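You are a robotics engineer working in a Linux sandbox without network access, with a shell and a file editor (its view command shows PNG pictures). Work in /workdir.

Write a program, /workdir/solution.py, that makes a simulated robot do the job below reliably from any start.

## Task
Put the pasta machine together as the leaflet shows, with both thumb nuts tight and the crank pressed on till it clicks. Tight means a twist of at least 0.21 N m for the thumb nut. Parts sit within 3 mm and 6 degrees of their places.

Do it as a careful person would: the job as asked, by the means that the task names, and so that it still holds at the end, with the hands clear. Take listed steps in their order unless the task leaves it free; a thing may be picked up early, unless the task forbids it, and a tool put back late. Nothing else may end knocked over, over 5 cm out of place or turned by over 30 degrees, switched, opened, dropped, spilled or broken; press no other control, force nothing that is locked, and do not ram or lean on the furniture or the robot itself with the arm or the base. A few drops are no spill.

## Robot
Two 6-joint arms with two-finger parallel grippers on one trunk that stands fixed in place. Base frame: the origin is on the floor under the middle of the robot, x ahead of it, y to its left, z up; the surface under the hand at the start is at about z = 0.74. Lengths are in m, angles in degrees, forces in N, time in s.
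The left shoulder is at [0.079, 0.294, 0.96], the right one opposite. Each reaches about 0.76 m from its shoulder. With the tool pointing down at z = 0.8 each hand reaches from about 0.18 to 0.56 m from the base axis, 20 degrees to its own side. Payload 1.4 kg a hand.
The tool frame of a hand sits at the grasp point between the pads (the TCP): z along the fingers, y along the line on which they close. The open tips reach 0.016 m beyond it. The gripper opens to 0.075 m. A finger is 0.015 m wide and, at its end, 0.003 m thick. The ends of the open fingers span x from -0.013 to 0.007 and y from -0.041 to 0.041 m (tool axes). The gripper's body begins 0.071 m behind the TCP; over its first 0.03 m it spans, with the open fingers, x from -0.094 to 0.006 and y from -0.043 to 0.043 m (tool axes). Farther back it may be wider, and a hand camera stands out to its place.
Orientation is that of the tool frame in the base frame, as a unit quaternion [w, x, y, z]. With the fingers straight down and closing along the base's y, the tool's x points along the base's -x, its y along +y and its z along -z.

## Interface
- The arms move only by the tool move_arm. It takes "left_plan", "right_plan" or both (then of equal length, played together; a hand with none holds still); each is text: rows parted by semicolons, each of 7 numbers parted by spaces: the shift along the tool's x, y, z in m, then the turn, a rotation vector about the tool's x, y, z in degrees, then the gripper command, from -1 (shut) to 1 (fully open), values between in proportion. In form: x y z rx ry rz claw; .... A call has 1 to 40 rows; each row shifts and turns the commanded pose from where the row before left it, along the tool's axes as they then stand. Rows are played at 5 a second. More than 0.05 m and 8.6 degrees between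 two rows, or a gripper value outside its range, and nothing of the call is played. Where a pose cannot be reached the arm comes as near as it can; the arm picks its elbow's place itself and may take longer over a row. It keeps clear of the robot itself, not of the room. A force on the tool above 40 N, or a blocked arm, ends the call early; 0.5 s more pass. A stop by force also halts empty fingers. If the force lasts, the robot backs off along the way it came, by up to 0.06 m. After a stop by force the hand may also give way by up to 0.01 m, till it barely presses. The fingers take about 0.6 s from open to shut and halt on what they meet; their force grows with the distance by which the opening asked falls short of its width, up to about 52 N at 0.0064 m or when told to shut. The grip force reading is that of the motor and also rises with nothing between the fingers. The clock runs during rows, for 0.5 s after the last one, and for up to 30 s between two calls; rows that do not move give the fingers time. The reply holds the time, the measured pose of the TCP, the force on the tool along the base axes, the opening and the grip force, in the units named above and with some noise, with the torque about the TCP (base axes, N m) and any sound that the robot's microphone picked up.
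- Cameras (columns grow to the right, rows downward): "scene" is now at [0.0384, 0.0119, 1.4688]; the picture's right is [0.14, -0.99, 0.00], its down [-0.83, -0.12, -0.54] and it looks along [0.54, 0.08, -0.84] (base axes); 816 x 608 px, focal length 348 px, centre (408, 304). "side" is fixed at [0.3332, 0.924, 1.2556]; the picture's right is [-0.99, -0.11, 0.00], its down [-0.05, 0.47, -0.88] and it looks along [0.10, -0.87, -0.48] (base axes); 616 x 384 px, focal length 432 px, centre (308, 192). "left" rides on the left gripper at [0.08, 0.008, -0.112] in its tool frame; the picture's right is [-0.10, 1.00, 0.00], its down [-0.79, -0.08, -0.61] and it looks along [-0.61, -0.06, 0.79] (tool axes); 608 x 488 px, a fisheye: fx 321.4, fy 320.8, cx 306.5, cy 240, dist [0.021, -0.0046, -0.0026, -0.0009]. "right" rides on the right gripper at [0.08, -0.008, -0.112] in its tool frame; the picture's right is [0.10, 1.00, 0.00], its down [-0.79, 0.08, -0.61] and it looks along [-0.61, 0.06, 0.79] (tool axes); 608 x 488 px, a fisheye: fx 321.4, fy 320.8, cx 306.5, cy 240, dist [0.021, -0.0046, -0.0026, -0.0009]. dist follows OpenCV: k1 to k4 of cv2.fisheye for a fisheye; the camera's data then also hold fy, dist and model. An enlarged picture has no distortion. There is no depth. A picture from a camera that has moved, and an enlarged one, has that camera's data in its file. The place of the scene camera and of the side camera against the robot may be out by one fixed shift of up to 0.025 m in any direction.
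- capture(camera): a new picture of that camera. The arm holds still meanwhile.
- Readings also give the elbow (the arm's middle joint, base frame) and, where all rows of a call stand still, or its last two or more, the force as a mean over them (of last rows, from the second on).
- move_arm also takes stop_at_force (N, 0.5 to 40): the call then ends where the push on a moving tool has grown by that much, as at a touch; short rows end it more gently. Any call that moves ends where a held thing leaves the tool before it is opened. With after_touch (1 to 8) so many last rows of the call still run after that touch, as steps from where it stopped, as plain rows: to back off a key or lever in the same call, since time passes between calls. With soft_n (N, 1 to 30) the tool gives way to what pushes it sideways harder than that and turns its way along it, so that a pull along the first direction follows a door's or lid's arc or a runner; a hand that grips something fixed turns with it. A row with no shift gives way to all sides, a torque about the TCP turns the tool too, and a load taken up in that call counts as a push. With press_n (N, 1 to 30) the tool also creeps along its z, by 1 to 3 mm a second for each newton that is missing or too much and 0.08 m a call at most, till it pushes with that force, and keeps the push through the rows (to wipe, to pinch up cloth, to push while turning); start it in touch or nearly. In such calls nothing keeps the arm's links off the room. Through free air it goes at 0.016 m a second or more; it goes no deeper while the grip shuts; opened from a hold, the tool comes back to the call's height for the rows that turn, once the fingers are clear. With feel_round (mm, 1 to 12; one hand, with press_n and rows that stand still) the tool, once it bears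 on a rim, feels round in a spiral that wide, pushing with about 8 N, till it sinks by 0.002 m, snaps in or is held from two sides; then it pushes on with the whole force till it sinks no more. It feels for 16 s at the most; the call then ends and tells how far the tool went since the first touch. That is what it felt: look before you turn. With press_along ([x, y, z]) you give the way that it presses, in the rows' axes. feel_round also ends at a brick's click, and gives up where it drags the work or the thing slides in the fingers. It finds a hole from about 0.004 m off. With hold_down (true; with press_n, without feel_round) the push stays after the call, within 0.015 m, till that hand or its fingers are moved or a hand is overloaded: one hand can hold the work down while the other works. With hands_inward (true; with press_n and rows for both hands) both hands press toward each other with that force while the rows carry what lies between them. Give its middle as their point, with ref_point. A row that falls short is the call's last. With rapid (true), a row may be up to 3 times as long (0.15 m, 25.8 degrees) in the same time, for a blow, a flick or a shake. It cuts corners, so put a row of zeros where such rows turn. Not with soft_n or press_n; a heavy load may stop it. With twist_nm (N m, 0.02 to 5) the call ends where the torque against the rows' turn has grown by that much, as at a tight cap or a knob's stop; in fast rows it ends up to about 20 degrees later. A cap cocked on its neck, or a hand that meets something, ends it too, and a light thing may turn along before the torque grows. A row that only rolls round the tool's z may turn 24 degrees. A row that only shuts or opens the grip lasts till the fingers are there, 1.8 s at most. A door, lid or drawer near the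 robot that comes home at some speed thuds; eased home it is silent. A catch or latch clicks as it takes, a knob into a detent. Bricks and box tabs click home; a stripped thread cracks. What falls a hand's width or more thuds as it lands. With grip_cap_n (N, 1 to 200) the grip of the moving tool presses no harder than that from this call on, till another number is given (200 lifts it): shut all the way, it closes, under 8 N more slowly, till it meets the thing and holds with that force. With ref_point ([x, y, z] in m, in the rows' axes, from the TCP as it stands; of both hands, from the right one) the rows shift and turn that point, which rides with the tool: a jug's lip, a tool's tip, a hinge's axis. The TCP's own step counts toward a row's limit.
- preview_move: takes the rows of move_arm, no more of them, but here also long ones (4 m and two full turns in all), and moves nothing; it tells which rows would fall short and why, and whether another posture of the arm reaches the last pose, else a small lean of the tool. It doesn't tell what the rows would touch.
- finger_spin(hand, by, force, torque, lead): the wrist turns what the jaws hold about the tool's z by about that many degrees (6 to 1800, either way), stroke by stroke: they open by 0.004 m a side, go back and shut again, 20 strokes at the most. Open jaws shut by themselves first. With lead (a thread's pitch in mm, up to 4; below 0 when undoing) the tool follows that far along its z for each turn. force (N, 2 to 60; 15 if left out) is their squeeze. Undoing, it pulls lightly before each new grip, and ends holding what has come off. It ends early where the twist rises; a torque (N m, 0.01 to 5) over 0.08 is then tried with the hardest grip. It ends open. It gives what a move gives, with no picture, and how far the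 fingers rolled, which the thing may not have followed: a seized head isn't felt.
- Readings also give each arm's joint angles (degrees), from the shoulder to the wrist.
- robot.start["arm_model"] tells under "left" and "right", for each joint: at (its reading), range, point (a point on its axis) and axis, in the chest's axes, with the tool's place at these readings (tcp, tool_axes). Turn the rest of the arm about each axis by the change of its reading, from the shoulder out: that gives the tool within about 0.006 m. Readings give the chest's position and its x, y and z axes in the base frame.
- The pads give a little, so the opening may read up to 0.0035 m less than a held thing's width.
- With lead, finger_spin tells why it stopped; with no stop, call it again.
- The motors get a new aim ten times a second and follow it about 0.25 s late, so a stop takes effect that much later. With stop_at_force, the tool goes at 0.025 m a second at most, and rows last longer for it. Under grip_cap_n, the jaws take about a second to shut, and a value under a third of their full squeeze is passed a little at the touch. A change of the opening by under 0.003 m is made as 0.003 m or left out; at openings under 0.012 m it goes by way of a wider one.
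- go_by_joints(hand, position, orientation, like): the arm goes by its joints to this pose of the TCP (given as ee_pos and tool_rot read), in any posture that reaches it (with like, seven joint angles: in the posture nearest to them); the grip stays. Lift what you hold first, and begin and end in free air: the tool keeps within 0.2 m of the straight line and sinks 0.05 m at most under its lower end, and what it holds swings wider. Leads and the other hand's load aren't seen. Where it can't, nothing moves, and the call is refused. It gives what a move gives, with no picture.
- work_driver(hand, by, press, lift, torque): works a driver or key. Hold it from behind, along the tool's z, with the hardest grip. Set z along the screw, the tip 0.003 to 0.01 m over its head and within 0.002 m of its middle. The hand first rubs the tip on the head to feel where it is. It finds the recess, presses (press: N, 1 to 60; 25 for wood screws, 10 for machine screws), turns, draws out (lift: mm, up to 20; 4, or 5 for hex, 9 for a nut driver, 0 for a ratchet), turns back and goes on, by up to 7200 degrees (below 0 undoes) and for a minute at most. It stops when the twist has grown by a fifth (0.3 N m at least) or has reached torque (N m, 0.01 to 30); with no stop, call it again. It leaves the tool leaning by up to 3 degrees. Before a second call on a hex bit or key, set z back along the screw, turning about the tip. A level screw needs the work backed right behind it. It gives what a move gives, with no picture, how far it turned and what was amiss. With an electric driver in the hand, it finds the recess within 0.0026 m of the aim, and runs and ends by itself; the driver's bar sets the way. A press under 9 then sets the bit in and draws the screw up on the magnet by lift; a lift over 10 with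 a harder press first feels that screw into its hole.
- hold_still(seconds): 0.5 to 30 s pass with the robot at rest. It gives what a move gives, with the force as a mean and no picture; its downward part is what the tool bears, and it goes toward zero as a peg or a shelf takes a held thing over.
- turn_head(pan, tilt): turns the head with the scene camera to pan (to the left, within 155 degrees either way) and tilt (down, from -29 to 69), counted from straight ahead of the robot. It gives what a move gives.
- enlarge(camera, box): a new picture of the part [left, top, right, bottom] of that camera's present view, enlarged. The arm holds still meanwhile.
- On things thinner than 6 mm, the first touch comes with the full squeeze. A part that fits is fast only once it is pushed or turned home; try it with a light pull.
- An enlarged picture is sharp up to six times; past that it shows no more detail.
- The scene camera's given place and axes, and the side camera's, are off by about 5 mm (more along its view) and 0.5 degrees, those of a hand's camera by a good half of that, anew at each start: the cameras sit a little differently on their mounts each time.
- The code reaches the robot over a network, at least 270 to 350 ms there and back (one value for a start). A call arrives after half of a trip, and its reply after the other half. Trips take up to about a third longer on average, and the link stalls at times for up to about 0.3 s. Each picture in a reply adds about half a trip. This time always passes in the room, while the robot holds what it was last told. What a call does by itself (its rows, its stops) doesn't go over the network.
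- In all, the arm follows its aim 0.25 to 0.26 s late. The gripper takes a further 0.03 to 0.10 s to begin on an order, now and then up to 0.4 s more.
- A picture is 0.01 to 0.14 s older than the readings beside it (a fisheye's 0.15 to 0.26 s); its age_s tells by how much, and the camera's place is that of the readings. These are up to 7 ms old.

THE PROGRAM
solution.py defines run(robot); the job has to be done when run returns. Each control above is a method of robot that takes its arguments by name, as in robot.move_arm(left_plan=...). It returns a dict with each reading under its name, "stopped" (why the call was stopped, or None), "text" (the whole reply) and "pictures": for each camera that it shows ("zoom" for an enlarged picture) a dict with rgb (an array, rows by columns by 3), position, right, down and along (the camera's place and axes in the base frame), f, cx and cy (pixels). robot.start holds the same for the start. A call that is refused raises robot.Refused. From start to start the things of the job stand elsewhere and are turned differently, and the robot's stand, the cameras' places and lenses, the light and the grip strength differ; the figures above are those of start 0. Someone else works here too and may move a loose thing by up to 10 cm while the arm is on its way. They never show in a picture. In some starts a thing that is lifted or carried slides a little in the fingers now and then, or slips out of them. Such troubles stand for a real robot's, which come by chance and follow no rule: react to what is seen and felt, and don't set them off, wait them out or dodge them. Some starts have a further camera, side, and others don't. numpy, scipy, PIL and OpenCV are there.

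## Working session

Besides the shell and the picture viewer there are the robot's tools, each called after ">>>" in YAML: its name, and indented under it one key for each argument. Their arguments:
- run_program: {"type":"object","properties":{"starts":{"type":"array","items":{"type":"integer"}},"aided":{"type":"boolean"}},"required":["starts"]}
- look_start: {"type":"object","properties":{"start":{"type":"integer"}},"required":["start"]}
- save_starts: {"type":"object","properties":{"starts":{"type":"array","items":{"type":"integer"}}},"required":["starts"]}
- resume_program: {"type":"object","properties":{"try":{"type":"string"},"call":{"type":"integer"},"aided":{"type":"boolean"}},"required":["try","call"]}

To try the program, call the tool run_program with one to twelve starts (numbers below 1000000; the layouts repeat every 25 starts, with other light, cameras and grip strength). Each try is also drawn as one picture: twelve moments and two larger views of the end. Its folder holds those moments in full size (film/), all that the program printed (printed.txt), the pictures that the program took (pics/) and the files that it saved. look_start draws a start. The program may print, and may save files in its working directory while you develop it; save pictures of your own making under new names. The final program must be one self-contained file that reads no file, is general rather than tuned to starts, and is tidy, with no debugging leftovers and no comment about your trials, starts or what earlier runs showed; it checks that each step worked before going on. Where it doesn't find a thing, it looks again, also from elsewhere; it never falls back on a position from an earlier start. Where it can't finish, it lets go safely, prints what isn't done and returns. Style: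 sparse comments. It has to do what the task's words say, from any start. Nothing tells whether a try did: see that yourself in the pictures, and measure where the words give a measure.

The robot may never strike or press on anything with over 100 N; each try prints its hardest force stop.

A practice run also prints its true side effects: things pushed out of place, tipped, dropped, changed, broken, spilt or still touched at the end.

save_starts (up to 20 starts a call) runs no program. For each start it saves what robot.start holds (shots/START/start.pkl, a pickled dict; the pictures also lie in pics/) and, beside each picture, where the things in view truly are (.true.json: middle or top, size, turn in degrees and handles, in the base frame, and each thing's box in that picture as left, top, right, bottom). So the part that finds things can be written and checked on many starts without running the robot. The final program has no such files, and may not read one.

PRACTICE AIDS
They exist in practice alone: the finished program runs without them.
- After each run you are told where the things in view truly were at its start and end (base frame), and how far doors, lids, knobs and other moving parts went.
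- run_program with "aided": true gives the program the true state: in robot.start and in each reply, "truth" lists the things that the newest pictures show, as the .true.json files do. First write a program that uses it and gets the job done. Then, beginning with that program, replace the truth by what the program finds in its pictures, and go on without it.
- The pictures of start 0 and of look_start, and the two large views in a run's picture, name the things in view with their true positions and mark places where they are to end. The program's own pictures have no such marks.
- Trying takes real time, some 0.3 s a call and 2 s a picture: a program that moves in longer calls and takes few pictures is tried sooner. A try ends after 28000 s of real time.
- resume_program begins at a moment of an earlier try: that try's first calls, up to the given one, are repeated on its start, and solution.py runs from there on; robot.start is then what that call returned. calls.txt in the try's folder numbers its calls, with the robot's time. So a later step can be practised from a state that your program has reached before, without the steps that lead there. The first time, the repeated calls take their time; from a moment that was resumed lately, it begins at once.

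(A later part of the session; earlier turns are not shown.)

```bash
cd /workdir; cat src/50_scene.py src/60_grips.py
```

```text
# ---------------------------------------------------------------- what is where

PARTS = {"guard": 1, "grooved roller": 2, "feed table": 1, "keeper": 2, "drive roller": 1, "smooth roller": 1,
         "block": 4, "gear": 4, "crank": 1, "nut": 2}
FRAME, STAND = SHAPES["frame"], (SHAPES["stand"], np.eye(4))


class Part:
    """A part at a pose; once it is fitted, seat is its pose in the frame."""

    def __init__(self, kind, M, merit=1.0):
        self.kind, self.pose, self.merit, self.seat = kind, M, merit, None

    @property
    def body(self):
        return self.kind.shape, self.pose

    @property
    def middle(self):
        return apply(self.pose, self.kind.shape.middle)


def circle(centre, radius):
    return centre[:2] + radius * spin(2, np.arange(0, 360, 15))[:, :2, 0]


def within(ring, points):
    """Whether points lie in a convex polygon that runs anticlockwise."""
    inward = (np.roll(ring, -1, 0) - ring) @ [[0, 1], [-1, 0]]
    return np.all(points[..., :2] @ inward.T > (ring * inward).sum(1), axis=-1)


def levelled(M):
    return pose(turn(Z, heading(M[:3, 0])), (*M[:2, 3], TABLE_Z))


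def stitch(link, points, zoom=4):
    """One sharp picture from the head of all that lies between some points, made of enlarged tiles."""
    picture = link.picture("scene")
    size, pixels = np.array(picture["rgb"].shape[1::-1]), View(picture).pixels(points)
    low, high = np.maximum(pixels.min(0), 0).astype(int), np.minimum(pixels.max(0), size).astype(int)
    image = cv2.resize(picture["rgb"][low[1]:high[1], low[0]:high[0]], None, fx=zoom, fy=zoom)
    whole = {"rgb": image, "f": zoom * picture["f"], "cx": zoom * (picture["cx"] - low[0]),
             "cy": zoom * (picture["cy"] - low[1]), **{k: picture[k] for k in ("position", "right", "down", "along")}}
    base, cuts = image.copy(), [np.linspace(a, b, int(np.ceil((b - a) * 3.6 / n)) + 1) for a, b, n in zip(low, high, size)]
    for (left, right), (top, bottom) in itertools.product(*(zip(c, c[1:]) for c in cuts)):
        tile = link.picture("scene", np.clip([left - 1, top - 1, right + 1, bottom + 1], 0, np.tile(size, 2)))
        k = whole["f"] / tile["f"]
        A = np.c_[k * np.eye(2), [whole[c] - 0.5 - k * (tile[c] - 0.5) for c in ("cx", "cy")]]
        under = cv2.warpAffine(base, A, tile["rgb"].shape[1::-1], flags=cv2.WARP_INVERSE_MAP, borderMode=cv2.BORDER_REPLICATE)
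        gain = np.median(((under[::4, ::4] + 1.0) / (tile["rgb"][::4, ::4] + 1.0)).reshape(-1, 3), 0)
        cv2.warpAffine(np.uint8(np.clip(tile["rgb"] * gain, 0, 255)), A, image.shape[1::-1], image,
                       cv2.INTER_LINEAR, cv2.BORDER_TRANSPARENT)
    return whole


class Scene:
    def __init__(self):
        self.frame, self.eye, self.white, self.bench, self.region = [None] * 5
        self.mats, self.fixtures, self.parts, self.phantoms, self.failures = [], [STAND], [], [], []
        self.cloth, self.bare, self.cradles = np.zeros((0, 3)), None, []

    def floor(self, xy, inset=0.0):
        xy = np.asarray(xy)[..., :2]
        on = [np.all(np.abs((xy - M[:2, 3]) @ M[:2, :2]) < SHAPES["mat"].hi[:2] - inset, axis=-1) for M in self.mats]
        return np.where(np.any(on, axis=0), MAT_Z, TABLE_Z)

    def settled(self, kind, M, eye):
        """A pose moved along the line of sight until the part rests on what lies under it."""
        skin, ray = apply(M, kind.shape.skin()), apply(M, kind.shape.middle) - eye
        height = (skin[:, 2] - self.floor(skin, 4 * MM)).min()
        height -= kind.lift * (height > kind.lift / 2)
        return shift(ray * 0.75 * height / -ray[2]) @ M if -7 * MM < height < 4 * MM else M

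    def set_frame(self, F):
        self.frame = levelled(F)
        for part in self.fitted():
            part.pose = self.frame @ part.seat

    def fitted(self):
        return [part for part in self.parts if part.seat is not None]

    def machine(self, F, without=None):
        """The frame with the parts that sit squarely in it as one shape, and the other fitted parts as bodies."""
        parts = [part for part in self.fitted() if part is not without]
        square = [part for part in parts if part.kind.name not in ("gear", "nut", "crank")]
        solids = [Moved(solid, part.seat[:3, 3]) for part in square for solid in part.kind.shape.solids]
        return Shape(FRAME.solids + solids), [(part.kind.shape, F @ part.seat) for part in parts if part not in square]

    def loose(self, kind=None):
        return [part for part in self.parts if part.seat is None and kind in (None, part.kind)]

    def bodies(self, *without):
        frame = [] if self.frame is None else [(FRAME, self.frame)]
        return [*frame, *self.fixtures, *(part.body for part in self.parts if part not in without)]

    def points(self, centre, *without, near=0.075, far=0.32):
        """Points on everything round a place: dense near it, sparse farther off."""
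        return gather(self.bodies(*without), centre, near, far, self.cloth)

    def shunned(self, tools):
        """The cost of tool poses for being like ones that have failed."""
        costs = np.zeros(len(tools))
        for T in self.failures:
            apart = np.linalg.norm((tools - T)[:, :3] * [1, 1, 1, 25], axis=(1, 2))
            costs += 4 * (1 - ramp(apart, 0.2, 0.9))
        return costs

    def find_bench(self, picture):
        """Finds the frame, the leaflet and the mats in a picture from the head."""
        view = View(picture)
        centre = view.on_plane(view.centre, MAT_Z)[0, :2]
        view.white = self.white = mat_colour(view, centre, [STAND])
        frames = search(view, KINDS["frame"], 1, circle(centre, 0.6), lambda xy: TABLE_Z, [STAND], 2)
        if not frames or frames[0][0] < 0.25:
            return False
        self.frame, self.fixtures = levelled(frames[0][1]), [STAND]
        leaflets = search(view, KINDS["leaflet"], 1, circle(2 * centre, 0.7), lambda xy: TABLE_Z, self.bodies(), 2)
        self.fixtures += [(SHAPES["leaflet"], M) for merit, M in leaflets[:1] if merit > 0.4]
        mats = find_mats(view, self.frame[:2, 3], self.bodies())
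        self.mats = sorted((M for _, M in mats), key=lambda M: heading(M[:3, 3]))
        self.bench = turn(Z, heading(self.mats[1][:3, 3] - self.mats[0][:3, 3]) - 90)
        self.region = self.outline((0.06, 0.15), 0.15)
        return min(score for score, _ in mats) > 0.55

    def outline(self, before, beyond):
        """The rectangle round both mats, widened on its near and right sides and on the other two."""
        corners = np.vstack([apply(inv(self.bench) @ M, SHAPES["mat"].corners) for M in self.mats])[:, :2]
        (x0, y0), (x1, y1) = corners.min(0) - before, corners.max(0) + beyond
        return np.array([(x0, y0), (x1, y0), (x1, y1), (x0, y1)]) @ self.bench[:2, :2].T

    def level(self, view):
        """Sets the head camera right by the frame, which stands flat on the table."""
        found = refine(view, FRAME, self.frame, (15, 15, 15, 1, 1, 2), self.fixtures, 0.02, 4 * MM).pose
        self.frame = levelled(found)
        self.eye = self.frame @ inv(found) @ view.pose
        right = view.placed(self.eye)

        def carried(shape, M, blur):
            M = pose(M, right.on_plane(view.pixels(M[:3, 3]), TABLE_Z)[0])
            return fit(right, shape, M, (4, 4, 0.3, 0.2, 0.2, 1), [STAND, (FRAME, self.frame)], blur).pose

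        self.mats = [levelled(carried(SHAPES["mat"], M, 3 * MM)) for M in self.mats]
        self.fixtures[1:] = [(shape, carried(shape, M, 5 * MM)) for shape, M in self.fixtures[1:]]

    def read(self, view, arms):
        """Finds the frame and the loose parts anew in a sharp picture from the head."""
        if self.eye is None:
            self.level(view)
        view, before, self.parts = view.placed(self.eye), self.loose(), self.fitted()
        self.sight_frame(view)
        for name, count in PARTS.items():
            count -= sum(part.kind.name == name for part in self.parts)
            self.collect(view, KINDS[name], count, self.region, arms, [p.pose for p in before if p.kind.name == name])
        self.map_table(view, arms)
        self.cradles = self.cradles or [(part.kind, part.pose) for part in self.parts if part.kind.lift]
        show_survey(self, view)  #dev

    def sight_frame(self, view):
        machine, others = self.machine(self.frame)
        found = refine(view, machine, self.frame, (20, 20, 0.5, 0.2, 0.2, 8), self.fixtures + others, 0.03, 4 * MM)
        if found.support < 0.35:
            frames = search(view, KINDS["frame"], 1, self.region, lambda xy: TABLE_Z, self.fixtures, 1)
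            found = found._replace(pose=frames[0][1]) if frames and frames[0][0] > 0.2 else found
        self.set_frame(found.pose)

    def collect(self, view, kind, count, region, others, hints=(), least=0.17):
        if count <= 0:
            return []
        found = search(view, kind, count, region, self.floor, [*self.bodies(), *others], hints=hints)
        parts = sorted((Part(kind, M, merit) for merit, M in found if merit > least), key=self.doubt)
        parts = [part for part in parts if part.merit > 0.45 or not any(
            kind is other and norm(part.middle - place) < 0.012 for other, place in self.phantoms)][:count]
        self.parts += parts
        return parts

    def doubt(self, part):
        """Ranks finds by their merit, and by how near to the mats they lie."""
        away = min(SHAPES["mat"].distance(apply(inv(M), [part.middle]))[0] for M in self.mats)
        return part.merit * (0.25 * ramp(away, 0.03, 0.15) - 1)

    def map_table(self, view, arms):
        """Notes where the cloth lies, and where the table is bare and level."""
        grain, small = 2 * MM, view.halved(2)
        points, colours, seen = plan_view(small, self.region.mean(0), 0.7, grain, self.bodies() + arms)
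        inside = [within(ring, points) for ring in (self.outline((0, 0.35), 0.3), self.outline((-0.005, 0.04), 0.04))]
        logs = np.log(colours / view.white + 0.1)
        blue = (seen & inside[0] & (logs[..., 2] - logs[..., 0] > 0.4))[::4, ::4]
        self.cloth = np.vstack([points[::4, ::4][blue] + height * Z for height in (0.005, 0.025)])
        busy = np.abs(cv2.GaussianBlur(logs, (0, 0), 0.8) - cv2.GaussianBlur(logs, (0, 0), 4)).max(2) > 0.13
        step = cv2.morphologyEx(np.float32(self.floor(points)), cv2.MORPH_GRADIENT, np.ones((3, 3))) > MM
        self.bare = (seen & inside[1] & ~busy & ~step, points[0, 0, :2], grain)

    def bare_room(self, without, avoid):
        """A function that tells how far points lie inside the bare stretches of the table."""
        bare, origin, grain = self.bare

        def cells(xy):
            return tuple(np.clip((xy[..., :2] - origin) / grain + 0.5, 0, len(bare) - 1).astype(int).T[::-1])

        bare = np.uint8(bare)
        bare[cells(gather([body for body in self.bodies(without) if body is not STAND], self.frame[:3, 3], 0, 1))] = 0
        margin = apply(self.frame, Box((-150, 150), (-115, 115), (0, 1), RED).skin(3 * MM))
        bare[cells(margin)] = 0
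        for place in avoid:
            cv2.circle(bare, [int(v) for v in cells(place)[::-1]], int(0.12 / grain), 0, -1)
        room = cv2.distanceTransform(bare, cv2.DIST_L2, 5) * grain
        return lambda xy: room[cells(xy)].T


def gather(bodies, centre, near, far, extra=np.zeros((0, 3))):
    found = [extra[np.linalg.norm(extra - centre, axis=1) < far]]
    for shape, M in bodies:
        distance = shape.bound.distance(apply(inv(M), [centre]))[0]
        for spacing, low, high in ((3 * MM, 0, near), (10 * MM, near, far)):
            if distance < high:
                points = apply(M, shape.skin(spacing * (1 + (shape.size > 0.4))))
                distances = np.linalg.norm(points - centre, axis=1)
                found.append(points[(distances >= low) & (distances < high) & (points[:, 2] > TABLE_Z + MM)])
    return np.vstack(found)
# ---------------------------------------------------------------- ways to hold a part, and its seats

TAKE_GAP, FREE_GAP = 10 * MM, 6 * MM


def grips_at(point, closing, width, leans, depths, cost=0.0, both=False, aside=0, down=-Z):
    """Tool poses round a point (mm) that come from above, leaning about the line on which they close."""
    for y, lean, (depth, extra) in itertools.product((closing, -closing)[:1 + both], leans, depths.items()):
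        z = turn(y, lean)[:3, :3] @ down
        R = np.c_[np.cross(y, z), y, z]
        yield pose(R, (np.array(point) - R @ (aside, 0, depth)) * MM), width * MM, cost + extra


def grip_options(name):
    leans, round_leans = range(-45, 46, 15), range(0, 360, 15)
    if "roller" in name:
        return [grips_at((s, 0, 0), Y, 30.4, leans, {6: 0, 11: 0.4}, (s / 20) ** 2, name == "drive roller")
                for s in range(-32, 33, 8)]
    if name == "gear":
        return [grips_at((0, 0, 0), Y, 31, range(-90, 91, 15), {11: 0, 8: 0.3}, aside=aside, cost=cost)
                for aside, cost in ((2, 0), (-1, 0.5))]
    if name == "block":
        depths = {9: 0, 12: 0.2, 14: 0.8}
        return [grips_at((0, 0, 6), Y, 22, round_leans, depths), grips_at((0, 0, 5), X, 19, round_leans, depths, 0.5)]
    if name == "keeper":
        return [grips_at((0, s, 4), X, 27, leans, {11: 0, 13: 0.5}, abs(s) / 30) for s in range(-36, 37, 12)]
    if name == "nut":
        return [grips_at((0, 0, 10.8), Y, 27, round_leans, {10: 0, 13: 0.5})]
    if name == "feed table":
        return [grips_at((s, 0, 6), Y, 48.2, leans, {10: 0, 13: 0.5}, abs(s) / 30) for s in range(-40, 41, 20)]
    if name == "guard":
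        return [*(grips_at((9, 0, 133), closing, width, range(-60, 61, 15), {8: 0, 11: 0.5}, both=True)
                  for closing, width in ((Y, 13.4), (X, 17))),
                *(grips_at((-13, y, 3), Z, 6, range(-30, 31, 15), {8: 2}, abs(y) / 30, True, down=X) for y in (-52, -22, 0, 22, 52)),
                *(grips_at((15, 60.6 * s, z), Y, 4, range(-45, 46, 15), {10: 4}, abs(z - 60) / 30, True, down=-X)
                  for s in SIDES for z in (20, 60, 95))]
    return [((turn(X, side, np.array([0, 0, -THROW * MM])) @ G, width, cost)
             for side in (-90, 90) for G, width, cost in grips_at((s, 0, -THROW), Y, 21.4, leans, {8: 0}, abs(s - 42) / 10, True))
            for s in (36, 42, 48)]


class Grips:
    """All grips of a kind, as tool poses in the part's axes."""

    def __init__(self, kind):
        tools, widths, costs = map(np.array, zip(*itertools.chain(*grip_options(kind.name))))
        free = clearance(tools, widths + 3 * MM, widths + TAKE_GAP, kind.shape.skin(2 * MM)) > 0.5 * MM
        self.tools, self.widths, self.costs = tools[free], widths[free], costs[free]


GRIPS = {name: Grips(KINDS[name]) for name in PARTS}


class Seat:
    """A place in the frame. The part comes from the direction way, first can touch at the distance entry,
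    and at the distance stop goes on only by turning or pressing."""

    def __init__(self, name, label, place, way, entry, stop=0.0):
        self.kind, self.label, self.pose = KINDS[name], label, shift(np.array(place) * MM)
        self.way, self.entry, self.stop = way, entry * MM, stop * MM
        self.run_up, self.part, self.fast = way * (self.entry + 0.014) + 6 * MM * Z, None, False
        self.turns = spin(0, np.arange(0, 360, 15)) if name == "crank" else self.kind.turns

    def back(self, distance):
        return shift(self.way * distance) @ self.pose

    def holds(self, M, place):
        """Whether a part that is seen at M has gone home to its place."""
        away = apply(M, self.kind.shape.corners) - apply(place, self.kind.shape.corners)
        proud = away @ self.way
        return proud.mean() + proud.max() < 5 * MM and norm(np.cross(away.mean(0), self.way)) < 4.5 * MM


def leaflet_steps():
    """The seats in the leaflet's order; within a step the order is free."""
    slots, plates = list(zip(("front", "back"), SLOTS)), list(zip(("gear side", "crank side"), PLATES))
    steps = []
    for level, z, names in (("lower", LOW_AXLE, ("grooved roller", "drive roller")),
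                            ("upper", HIGH_AXLE, ("grooved roller", "smooth roller"))):
        steps.append([Seat(name, f"{level} {slot} roller", (15, y, z), Z, PLATE_TOP + 15.2 - z)
                      for name, (slot, y) in zip(names, slots)])
        steps.append([Seat("gear", f"{level} {slot} gear", (-64.7, y, z), -X, 18) for slot, y in slots])
    return steps + [
        [Seat("block", f"{slot} {side} block", (x, y, 134), Z, 15) for side, x in plates for slot, y in slots],
        [Seat("keeper", f"{side} keeper", (x, MID_Y, 146), Z, 20) for side, x in plates],
        [Seat("nut", f"{side} nut", (x, MID_Y, 155.6), Z, 10, 6) for side, x in plates],
        [Seat("feed table", "feed table", (15, 78, 82), Z, 10), Seat("guard", "guard", (-91.8, MID_Y, 12), Z, 12.8)],
        [Seat("crank", "crank", (99, SLOTS[1], LOW_AXLE), X, 19.5, 7.5)]]
```

```bash
cd /workdir; cat src/65_plan.py src/67_stand.py
```

```text
# ---------------------------------------------------------------- choosing grips

RELAY, STAND_OFF, LIFT = 8.0, 0.06, 0.035


def lean_of(tools):
    return np.degrees(np.arccos(np.clip(-tools[..., 2, 2], -1, 1)))


def reach_costs(arm, tools, away):
    """The cost of tool poses for an arm, which also has to back off from them along the tool and by away."""
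    margins, moved = arm.solve(tools)[1], tools.copy()
    moved[..., :3, 3] += away
    for others in (moved, tools @ shift(-0.7 * STAND_OFF * Z)):
        ok = margins > 2
        margins[ok] = np.minimum(margins[ok], arm.solve(others[ok])[1])
    return np.where(margins > 2, 4 * (1 - ramp(margins, 2, 16)) ** 2, np.inf)


def room_costs(room, least):
    return np.where(room > least, 2.5 * (1 - ramp(room, least, least + 5 * MM)) ** 2, np.inf)


class Options:
    """Ways to hold a part at one pose: tool poses, each with its grip's number and a cost."""

    def __init__(self, kind, M, turns, askew=False):
        self.grips, variants, extras = GRIPS[kind.name], [], []
        square = M @ turns[:, None] @ self.grips.tools @ shift(0.01 * Z)
        for tilt, yaw in itertools.product((0, -10, 10), (0, -12, 12, -24, 24)) if askew else [(0, 0)]:
            tools = square @ turn(X, tilt)
            tools[..., :3, :3] = turn(Z, yaw)[:3, :3] @ tools[..., :3, :3]
            variants.append(tools @ shift(-0.01 * Z))
            extras.append((tilt / 7) ** 2 + (yaw / 10) ** 2)
        tools = np.array(variants)
        variant, turned, index = np.indices(tools.shape[:3])
        costs = self.grips.costs[index] + (lean_of(tools) / 40) ** 2 + np.array(extras)[variant]
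        keep = lean_of(tools) < 63
        self.tools, self.index, self.costs, self.parts = tools[keep], index[keep], costs[keep], (M @ turns)[turned[keep]]

    @property
    def widths(self):
        return self.grips.widths[self.index]

    def add(self, costs):
        self.costs = self.costs + costs
        return self.only(np.isfinite(self.costs))

    def only(self, keep):
        self.tools, self.index, self.costs, self.parts = (a[keep] for a in (self.tools, self.index, self.costs, self.parts))
        return self

    def over(self, floor, shape):
        """Raises the fingers clear of a floor, and keeps the ways in which both still bite on the part."""
        points = extremes(self.tools, self.widths + TAKE_GAP)
        heights = points[..., 2] - floor(points)
        rise = np.maximum(2.5 * MM - heights[:, :8].min(1), 0)
        self.tools[:, 2, 3] += rise
        pads = np.array([(0, side, z * MM, 1) for side in SIDES for z in (13.5, 10, 6)])[None].repeat(len(rise), 0)
        pads[..., 1] *= self.widths[:, None] / 2 - 3 * MM
        pads = pads @ (np.linalg.inv(self.parts) @ self.tools).transpose(0, 2, 1)
        bite = shape.distance(pads[..., :3].reshape(-1, 3)).reshape(-1, 2, 3).min(2).max(1) < 0.3 * MM
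        costs = (rise / (2.5 * MM)) ** 2 + room_costs(heights[:, 8:].min(1), 4 * MM)
        return self.add(np.where(bite & (rise < 6 * MM), costs, np.inf))

    def moved(self, M):
        other = copy.copy(self)
        other.tools, other.parts = M @ self.tools, M @ self.parts
        return other

    def rate(self, arms, away):
        self.rated = np.array([self.costs + reach_costs(arm, self.tools, away) for arm in arms])
        self.holds = np.full((len(arms), len(self.grips.costs)), np.inf)
        for hold, rated in zip(self.holds, self.rated):
            np.minimum.at(hold, self.index, rated)
        return self

    def best(self, hold):
        return int(np.argmin(np.where(self.index == hold[1], self.rated[hold[0]], np.inf)))


def table_options(scene, arms, kind, M, without, askew=False):
    """Ways to take a part that lies at M, or to lay it there."""
    options = Options(kind, M, kind.turns, askew).over(scene.floor, kind.shape)
    options.only(np.any([arm.solve(options.tools)[1] > 2 for arm in arms], 0))
    points = scene.points(apply(M, kind.shape.middle), without)
    for away, back, extra, least in ((0, 0, 0, 1.5), (0, STAND_OFF, 1, 4), (0, 0.6 * STAND_OFF, 0, 3), (LIFT, 0, 0, 1.5)):
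        tools, wide = shift(away * Z) @ options.tools @ shift(-back * Z), np.minimum(options.widths + TAKE_GAP + extra, FULL_GAP)
        options.add(room_costs(clearance(tools, options.widths, wide, points), least * MM) / (1 + 2 * bool(away or back)))
    return options.add(scene.shunned(options.tools)).rate(arms, LIFT * Z)


def points_round(bodies, place):
    """Points on bodies that are given in the frame's axes."""
    return gather([(shape, shift(TABLE_Z * Z) @ M) for shape, M in bodies], place + TABLE_Z * Z, 0.075, 0.27) - TABLE_Z * Z


def seat_options(seat, bodies):
    """Ways to hold a part in its seat among the bodies that are there already, all in the frame's axes."""
    options = Options(seat.kind, seat.pose, seat.turns).over(lambda points: 0, seat.kind.shape)
    options.only(np.abs(options.tools[:, 2, 1]) < 0.55)
    if seat.kind.name == "nut":
        options.add((lean_of(options.tools) / 20) ** 2)
    points = points_round(bodies, seat.pose[:3, 3])
    for away, back in ((0, 0), (seat.entry + 0.014, 0), (0.5 * seat.entry, 0), (0, 0.02), (0, 0.04)):
        tools = shift(away * seat.way) @ options.tools @ shift(-back * Z)
        room = clearance(tools, options.widths, options.widths + FREE_GAP * (not away), points)
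        options.add(room_costs(room, 0.5 * MM) / (1 + 5 * bool(away or back)))
    return options


class Pokes:
    """Tool poses, in the frame's axes, at which the shut finger tips push on a point (mm) with some force."""

    def __init__(self, points, force, bodies):
        self.force, way, self.tools = force, unit(force), np.zeros((0, 4, 4))
        turns = np.array([swing(Z, way) @ turn(Z, side) @ turn(Y, lean) @ turn(Z, roll) for lean in range(0, 46, 15)
                          for side in range(0, 360, 30 if lean else 360) for roll in range(0, 360, 30)])
        tips = TIP + np.clip(4 * way @ turns[:, :3, :3], -1, 1) * (6.5 * MM, 3 * MM, 0)
        for point in np.array(points) * MM:
            tools = shift(point) @ turns @ np.array([shift(-tip) for tip in tips])
            around = points_round(bodies, point)
            room = clearance(shift(-8 * MM * way) @ tools, 0, 0, around)
            free = (room > 6 * MM) & (extremes(tools, 0)[..., 2].min(1) > 0.02)
            self.tools = np.vstack([self.tools, tools[free]])

    def costs(self, arm, frames, step=1):
        """The cost of each tool pose at each pose of the frame; the soft joints must not give too far."""
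        tools = frames[:, None] @ self.tools[::step]
        costs = reach_costs(arm, tools, np.zeros(3))
        reached = np.isfinite(costs)
        q = arm.solve(tools[reached])[0]
        give = arm.deflection(q, (frames[:, :3, :3] @ self.force)[np.nonzero(reached)[0]], TIP)
        travel = np.linalg.norm((arm.forward(q + give) - arm.forward(q))[:, :3, 3], axis=1)
        strain = np.maximum(np.abs(give).max(1, initial=0) / 14, travel / 0.095)
        wrists = np.min([STAND[0].distance(M[:, :3, 3]) for M in arm.chain(q)[3:5]], 0)
        costs[reached] += 3 * strain ** 3 + 9 * (arm.margin(q + give) < 1) + room_costs(wrists, 0.06)
        return costs


class Depots:
    """Places to lay a part down on its way, to change the grip or the hand."""

    def __init__(self, scene, arms, part, avoid=()):
        kind, poses, holds, room = part.kind, [], [], scene.bare_room(part, avoid)
        grid = np.stack(np.meshgrid(*map(np.arange, scene.region.min(0), scene.region.max(0), [0.012] * 2)), -1).reshape(-1, 2)
        grid = grid[room(grid) > 0.016]
        for R in kind.attitudes(15):
            M = lying(kind, R, np.zeros(2), lambda points: -kind.lift)
            options = Options(kind, M, kind.turns).over(lambda points: 0, kind.shape).add(unsteady(kind, R))
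            rooms = np.minimum(room(grid[:, None] + apply(M, kind.shape.skin(10 * MM))[:, :2]).min(1), 0.03)
            for _ in range(16 if len(options.costs) else 0):
                if rooms.max(initial=0) < 6 * MM:
                    break
                xy = grid[rooms.argmax()]
                place = shift(*xy, scene.floor(xy))
                poses.append(place @ M)
                holds.append(options.moved(place).rate(arms, LIFT * Z).holds + 0.01 / rooms.max())
                rooms[np.linalg.norm(grid - xy, axis=1) < 0.065] = 0
        self.scene, self.arms, self.part, self.checked = scene, arms, part, {}
        for other, M in scene.cradles:
            for N in (M, M @ turn(Z, 180)) if other.shape.girth == kind.shape.girth and not overlaps(
                    kind.shape, M, scene.bodies(part)) else ():
                self.checked[len(poses)] = table_options(scene, arms, kind, N, part)
                holds.append(self.checked[len(poses)].holds)
                poses.append(N)
        self.poses, self.holds = poses, np.reshape(holds, (len(poses), len(arms), len(GRIPS[kind.name].costs)))

    def check(self, i):
        """Rates a place anew, with regard to the things round it."""
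        options = self.checked[i] = table_options(self.scene, self.arms, self.part.kind, self.poses[i], self.part)
        self.holds[i] = np.maximum(self.holds[i], options.holds + unsteady(self.part.kind, self.poses[i]))

    def spread(self, holds):
        """The costs of holds after each further lay-down."""
        stages = [holds]
        for _ in range(3 if self.poses else 0):
            stages.append(((stages[-1] + self.holds).min((1, 2))[:, None, None] + self.holds).min(0) + RELAY)
        return np.array(stages)


def unsteady(kind, R):
    """What a way to lie costs because the part may roll off or topple."""
    if kind.round and angle(R[:3, :3] @ kind.axis, Z) % 179 > 1:
        return 12
    return 1.5 * (kind.name == "block" and R[2, 2] > 0.9)


Leg = namedtuple("Leg", "cost hold depot")


def first_leg(scene, arms, part, start, goal):
    """The cheapest way from the holds at the start to those at the goal: its first hold, and where that ends."""
    direct = start + goal
    if direct.min() < RELAY + 3:
        return Leg(direct.min(), np.unravel_index(direct.argmin(), direct.shape), None)
    depots = Depots(scene, arms, part)
    while True:
        stages = depots.spread(goal)
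        totals = stages + start
        count, *hold = np.unravel_index(totals.argmin(), totals.shape)
        chain, held = [], tuple(hold)
        for stage in stages[:count][::-1] if np.isfinite(totals.min()) else ():
            onward = depots.holds + stage
            chain.append(int(np.argmin(onward.min((1, 2)) + depots.holds[:, held[0], held[1]])))
            held = np.unravel_index(onward[chain[-1]].argmin(), stage.shape)
        unchecked = set(chain) - set(depots.checked)
        if not unchecked:
            return Leg(totals.min(), tuple(hold), depots.checked[chain[0]] if chain else None)
        for i in unchecked:
            depots.check(i)


def leg_aside(scene, arms, part, start, goal, avoid):
    """The cheapest way to lay a part down away from some places, if possible so that it can go on to its goal."""
    depots = Depots(scene, arms, part, avoid)
    while depots.poses:
        onward = np.minimum((depots.holds + depots.spread(goal).min(0)).min((1, 2)), 40)
        totals = depots.holds + start + onward[:, None, None]
        i, *hold = np.unravel_index(totals.argmin(), totals.shape)
        if i in depots.checked or not np.isfinite(totals.min()):
            return Leg(totals.min(), tuple(hold), depots.checked.get(i))
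        depots.check(i)
    return Leg(np.inf, None, None)
# ---------------------------------------------------------------- where the frame should stand

def rated_steps():
    """The leaflet's steps, each seat with the ways to hold its part when all parts before it are in."""
    steps, bodies = leaflet_steps(), [(FRAME, UPRIGHT)]
    for step in steps:
        for seat in step:
            seat.options = seat_options(seat, bodies + [(s.kind.shape, s.pose) for s in step if s is not seat])
        bodies += [(seat.kind.shape, seat.pose) for seat in step]
    return steps


MACHINE = [(FRAME, UPRIGHT), *((seat.kind.shape, seat.pose) for step in leaflet_steps() for seat in step)]
PRESSES = Pokes([(124.3, SLOTS[1], LOW_AXLE)], -32 * X, MACHINE)
BRACES = Pokes([(x, y, 156) for x in PLATES for y in SLOTS], -22 * Z, MACHINE)


def pressing_costs(arms, frames):
    """For each pose of the frame and each arm, the cost of pressing the crank on while the other arm holds it down."""
    presses = np.array([PRESSES.costs(arm, frames, len(PRESSES.tools) // 70).min(1) for arm in arms])
    braces = np.array([BRACES.costs(arm, frames, len(BRACES.tools) // 40).min(1) for arm in arms])
    return np.minimum(presses, 60) + np.minimum(braces[::-1], 10)


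def takings(scene, arms, part):
    return table_options(scene, arms, part.kind, part.pose, part, not part.kind.round)


def standing_costs(scene, arms, seats, poses):
    """How well each pose of the frame suits the seats that are still empty."""
    total, parts = pressing_costs(arms, poses).min(0), scene.loose()
    bare = copy.copy(scene)
    bare.frame = None
    for part in parts:
        local = np.einsum("nji,nj->ni", poses[:, :3, :3], part.middle - poses[:, :3, 3])
        tall = Box((-57, 87), (-78, 85), (-9, 170), RED).distance(local)
        total += 12 * (1 - ramp(tall, 0.04, 0.11)) ** 2
    for seat in seats:
        part, options = next((p for p in parts if p.kind is seat.kind), None), seat.options
        supply = np.full((len(arms), len(options.grips.costs)), RELAY + (15 if seat.kind.round else 3))
        if part:
            parts.remove(part)
            supply = np.minimum(supply, takings(bare, arms, part).holds)
        best = np.full(len(poses), 100.0)
        for arm, offered in zip(arms, supply):
            costs = options.costs + offered[options.index]
            order = np.argsort(costs)
            unlike = np.unique(np.round(options.tools[order, :3, 0:3:2] * 4).reshape(-1, 6), axis=0, return_index=True)[1]
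            few = order[np.sort(unlike)[:36]]
            tools, away = poses[:, None] @ options.tools[few], poses[:, None, :3, :3] @ seat.run_up
            rated = costs[few] + reach_costs(arm, tools, away)
            reached = np.isfinite(rated)
            for (shape, M), (centre, radius) in itertools.product(scene.fixtures, BALLS):
                places = ((tools @ np.r_[centre, 1])[..., :3] + away)[reached]
                rated[reached] += room_costs(shape.distance(apply(inv(M), places)) - radius, 0.02)
            best = np.minimum(best, rated.min(1))
        total += best
    return total


class Slides:
    """A grid of poses for the frame on the table, and the cheapest way to slide it to each."""

    STEP, TURN, SIZE, HOME = 15 * MM, 15, (27, 17, 24), (20, 8, 0)
    HOLDS = np.array([G for x in PLATES for G, _, _ in grips_at((x, MID_Y, 113), X, 12, (0, -22, 22), {0: 0}, both=True)])

    def __init__(self, scene, arms):
        self.scene, self.arms = scene, arms
        cells = np.indices(self.SIZE).reshape(3, -1).T
        self.poses, n = self.pose_at(cells), len(cells)
        self.home = np.ravel_multi_index(self.HOME, self.SIZE)
        self.obstacles = self.outlines()
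        self.room = self.room_at(self.poses)
        free = np.flatnonzero(self.room > min(6 * MM, self.room[self.home] - 2 * MM))
        tight = 4 * (1 - ramp(self.room, 0, 0.022)) ** 2
        links = []
        fitted = points_round([(part.kind.shape, part.seat) for part in scene.fitted()], 0.11 * Z)
        for layer, (arm, G) in enumerate(itertools.product(arms, self.HOLDS), 1):
            costs = np.full(n, np.inf)
            if clearance(G[None], 0.012, 0.034, fitted)[0] > MM:
                costs[free] = reach_costs(arm, self.poses[free] @ G, LIFT * Z) / 8 + tight[free] + lean_of(G) / 300
            held = np.flatnonzero(np.isfinite(costs))
            links += [(held, layer * n + held, np.full(len(held), 2.0)), (layer * n + held, held, np.full(len(held), 0.01))]
            for move in np.vstack([np.eye(3), -np.eye(3)]).astype(int):
                onward = np.ravel_multi_index((cells[held] + move).T, self.SIZE, mode=("clip", "clip", "wrap"))
                ok = np.isfinite(costs[onward]) & (onward != held)
                links.append((layer * n + held[ok], layer * n + onward[ok], (0.06 + costs[onward[ok]]) * (1 + abs(move[2]))))
        sources, targets, costs = map(np.concatenate, zip(*links))
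        graph = coo_matrix((costs, (sources, targets)), shape=[(layer + 1) * n] * 2).tocsr()
        costs, self.before = csgraph.dijkstra(graph, indices=self.home, return_predecessors=True)
        self.costs, self.coarse = costs[:n], np.all((cells - self.HOME)[:, :2] % 2 == 0, axis=1)

    def pose_at(self, cells):
        steps = cells - np.array(self.HOME)
        poses = spin(2, steps[:, 2] * self.TURN) @ pose(self.scene.frame)
        poses[:, :3, 3] = self.scene.frame[:3, 3] + steps[:, :2] * self.STEP @ self.scene.bench[:3, :2].T
        return poses

    def outlines(self):
        scene, bench = self.scene, self.scene.bench
        near = min(apply(inv(bench) @ M, SHAPES["mat"].corners)[:, 0].min() for M in scene.mats) - 0.04
        edge = apply(bench, np.linspace((near, -1, 0), (near, 1, 0), 200))
        things = gather([*scene.fixtures, *(part.body for part in scene.loose())], scene.frame[:3, 3], 0, 0.55, scene.cloth)
        points = np.vstack([edge, things[things[:, 2] < TABLE_Z + 0.17],
                            *(apply(M, SHAPES["mat"].skin(10 * MM)) for M in scene.mats)])[:, :2]
        return points[np.unique(np.round(points / 0.008), axis=0, return_index=True)[1]]

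    def room_at(self, poses):
        points = self.obstacles[np.all(np.abs(self.obstacles - poses[:, :2, 3].mean(0)) < 0.42, axis=1)]
        room = []
        for M in np.array_split(np.float32(poses), len(poses) // 200 + 1):
            x, y = (M[:, :2, :2].transpose(0, 2, 1) @ (np.float32(points.T) - M[:, :2, 3:])).transpose(1, 0, 2)
            room.append(np.maximum(np.abs(x) - FRAME.hi[0], np.abs(y) - FRAME.hi[1]).min(1))
        return np.concatenate(room)

    def best(self, seats):
        cells = np.flatnonzero(np.isfinite(self.costs) & self.coarse)
        costs = standing_costs(self.scene, self.arms, seats, self.poses[cells]) + 0.6 * self.costs[cells]
        costs += 6 * (1 - ramp(self.room[cells], 0, 0.03))
        costs -= 4 * (cells == self.home)
        note("stand", costs[cells == self.home], costs.min(), self.costs[cells[costs.argmin()]], self.poses[cells[costs.argmin()]][:2, 3], heading(self.poses[cells[costs.argmin()]][:3, 0]))  #dev
        return cells[costs.argmin()]

    def legs(self, cell):
        """The way to a cell as pulls, each with an arm, its hold on the frame, and the frame's poses."""
        nodes, n = [cell], len(self.poses)
        while nodes[-1] != self.home:
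            nodes.append(self.before[nodes[-1]])
        for layer, group in itertools.groupby(nodes[::-1], lambda node: node // n):
            if layer:
                arm, hold = divmod(layer - 1, len(self.HOLDS))
                yield self.arms[arm], self.HOLDS[hold], self.poses[np.array(list(group)) % n]
```

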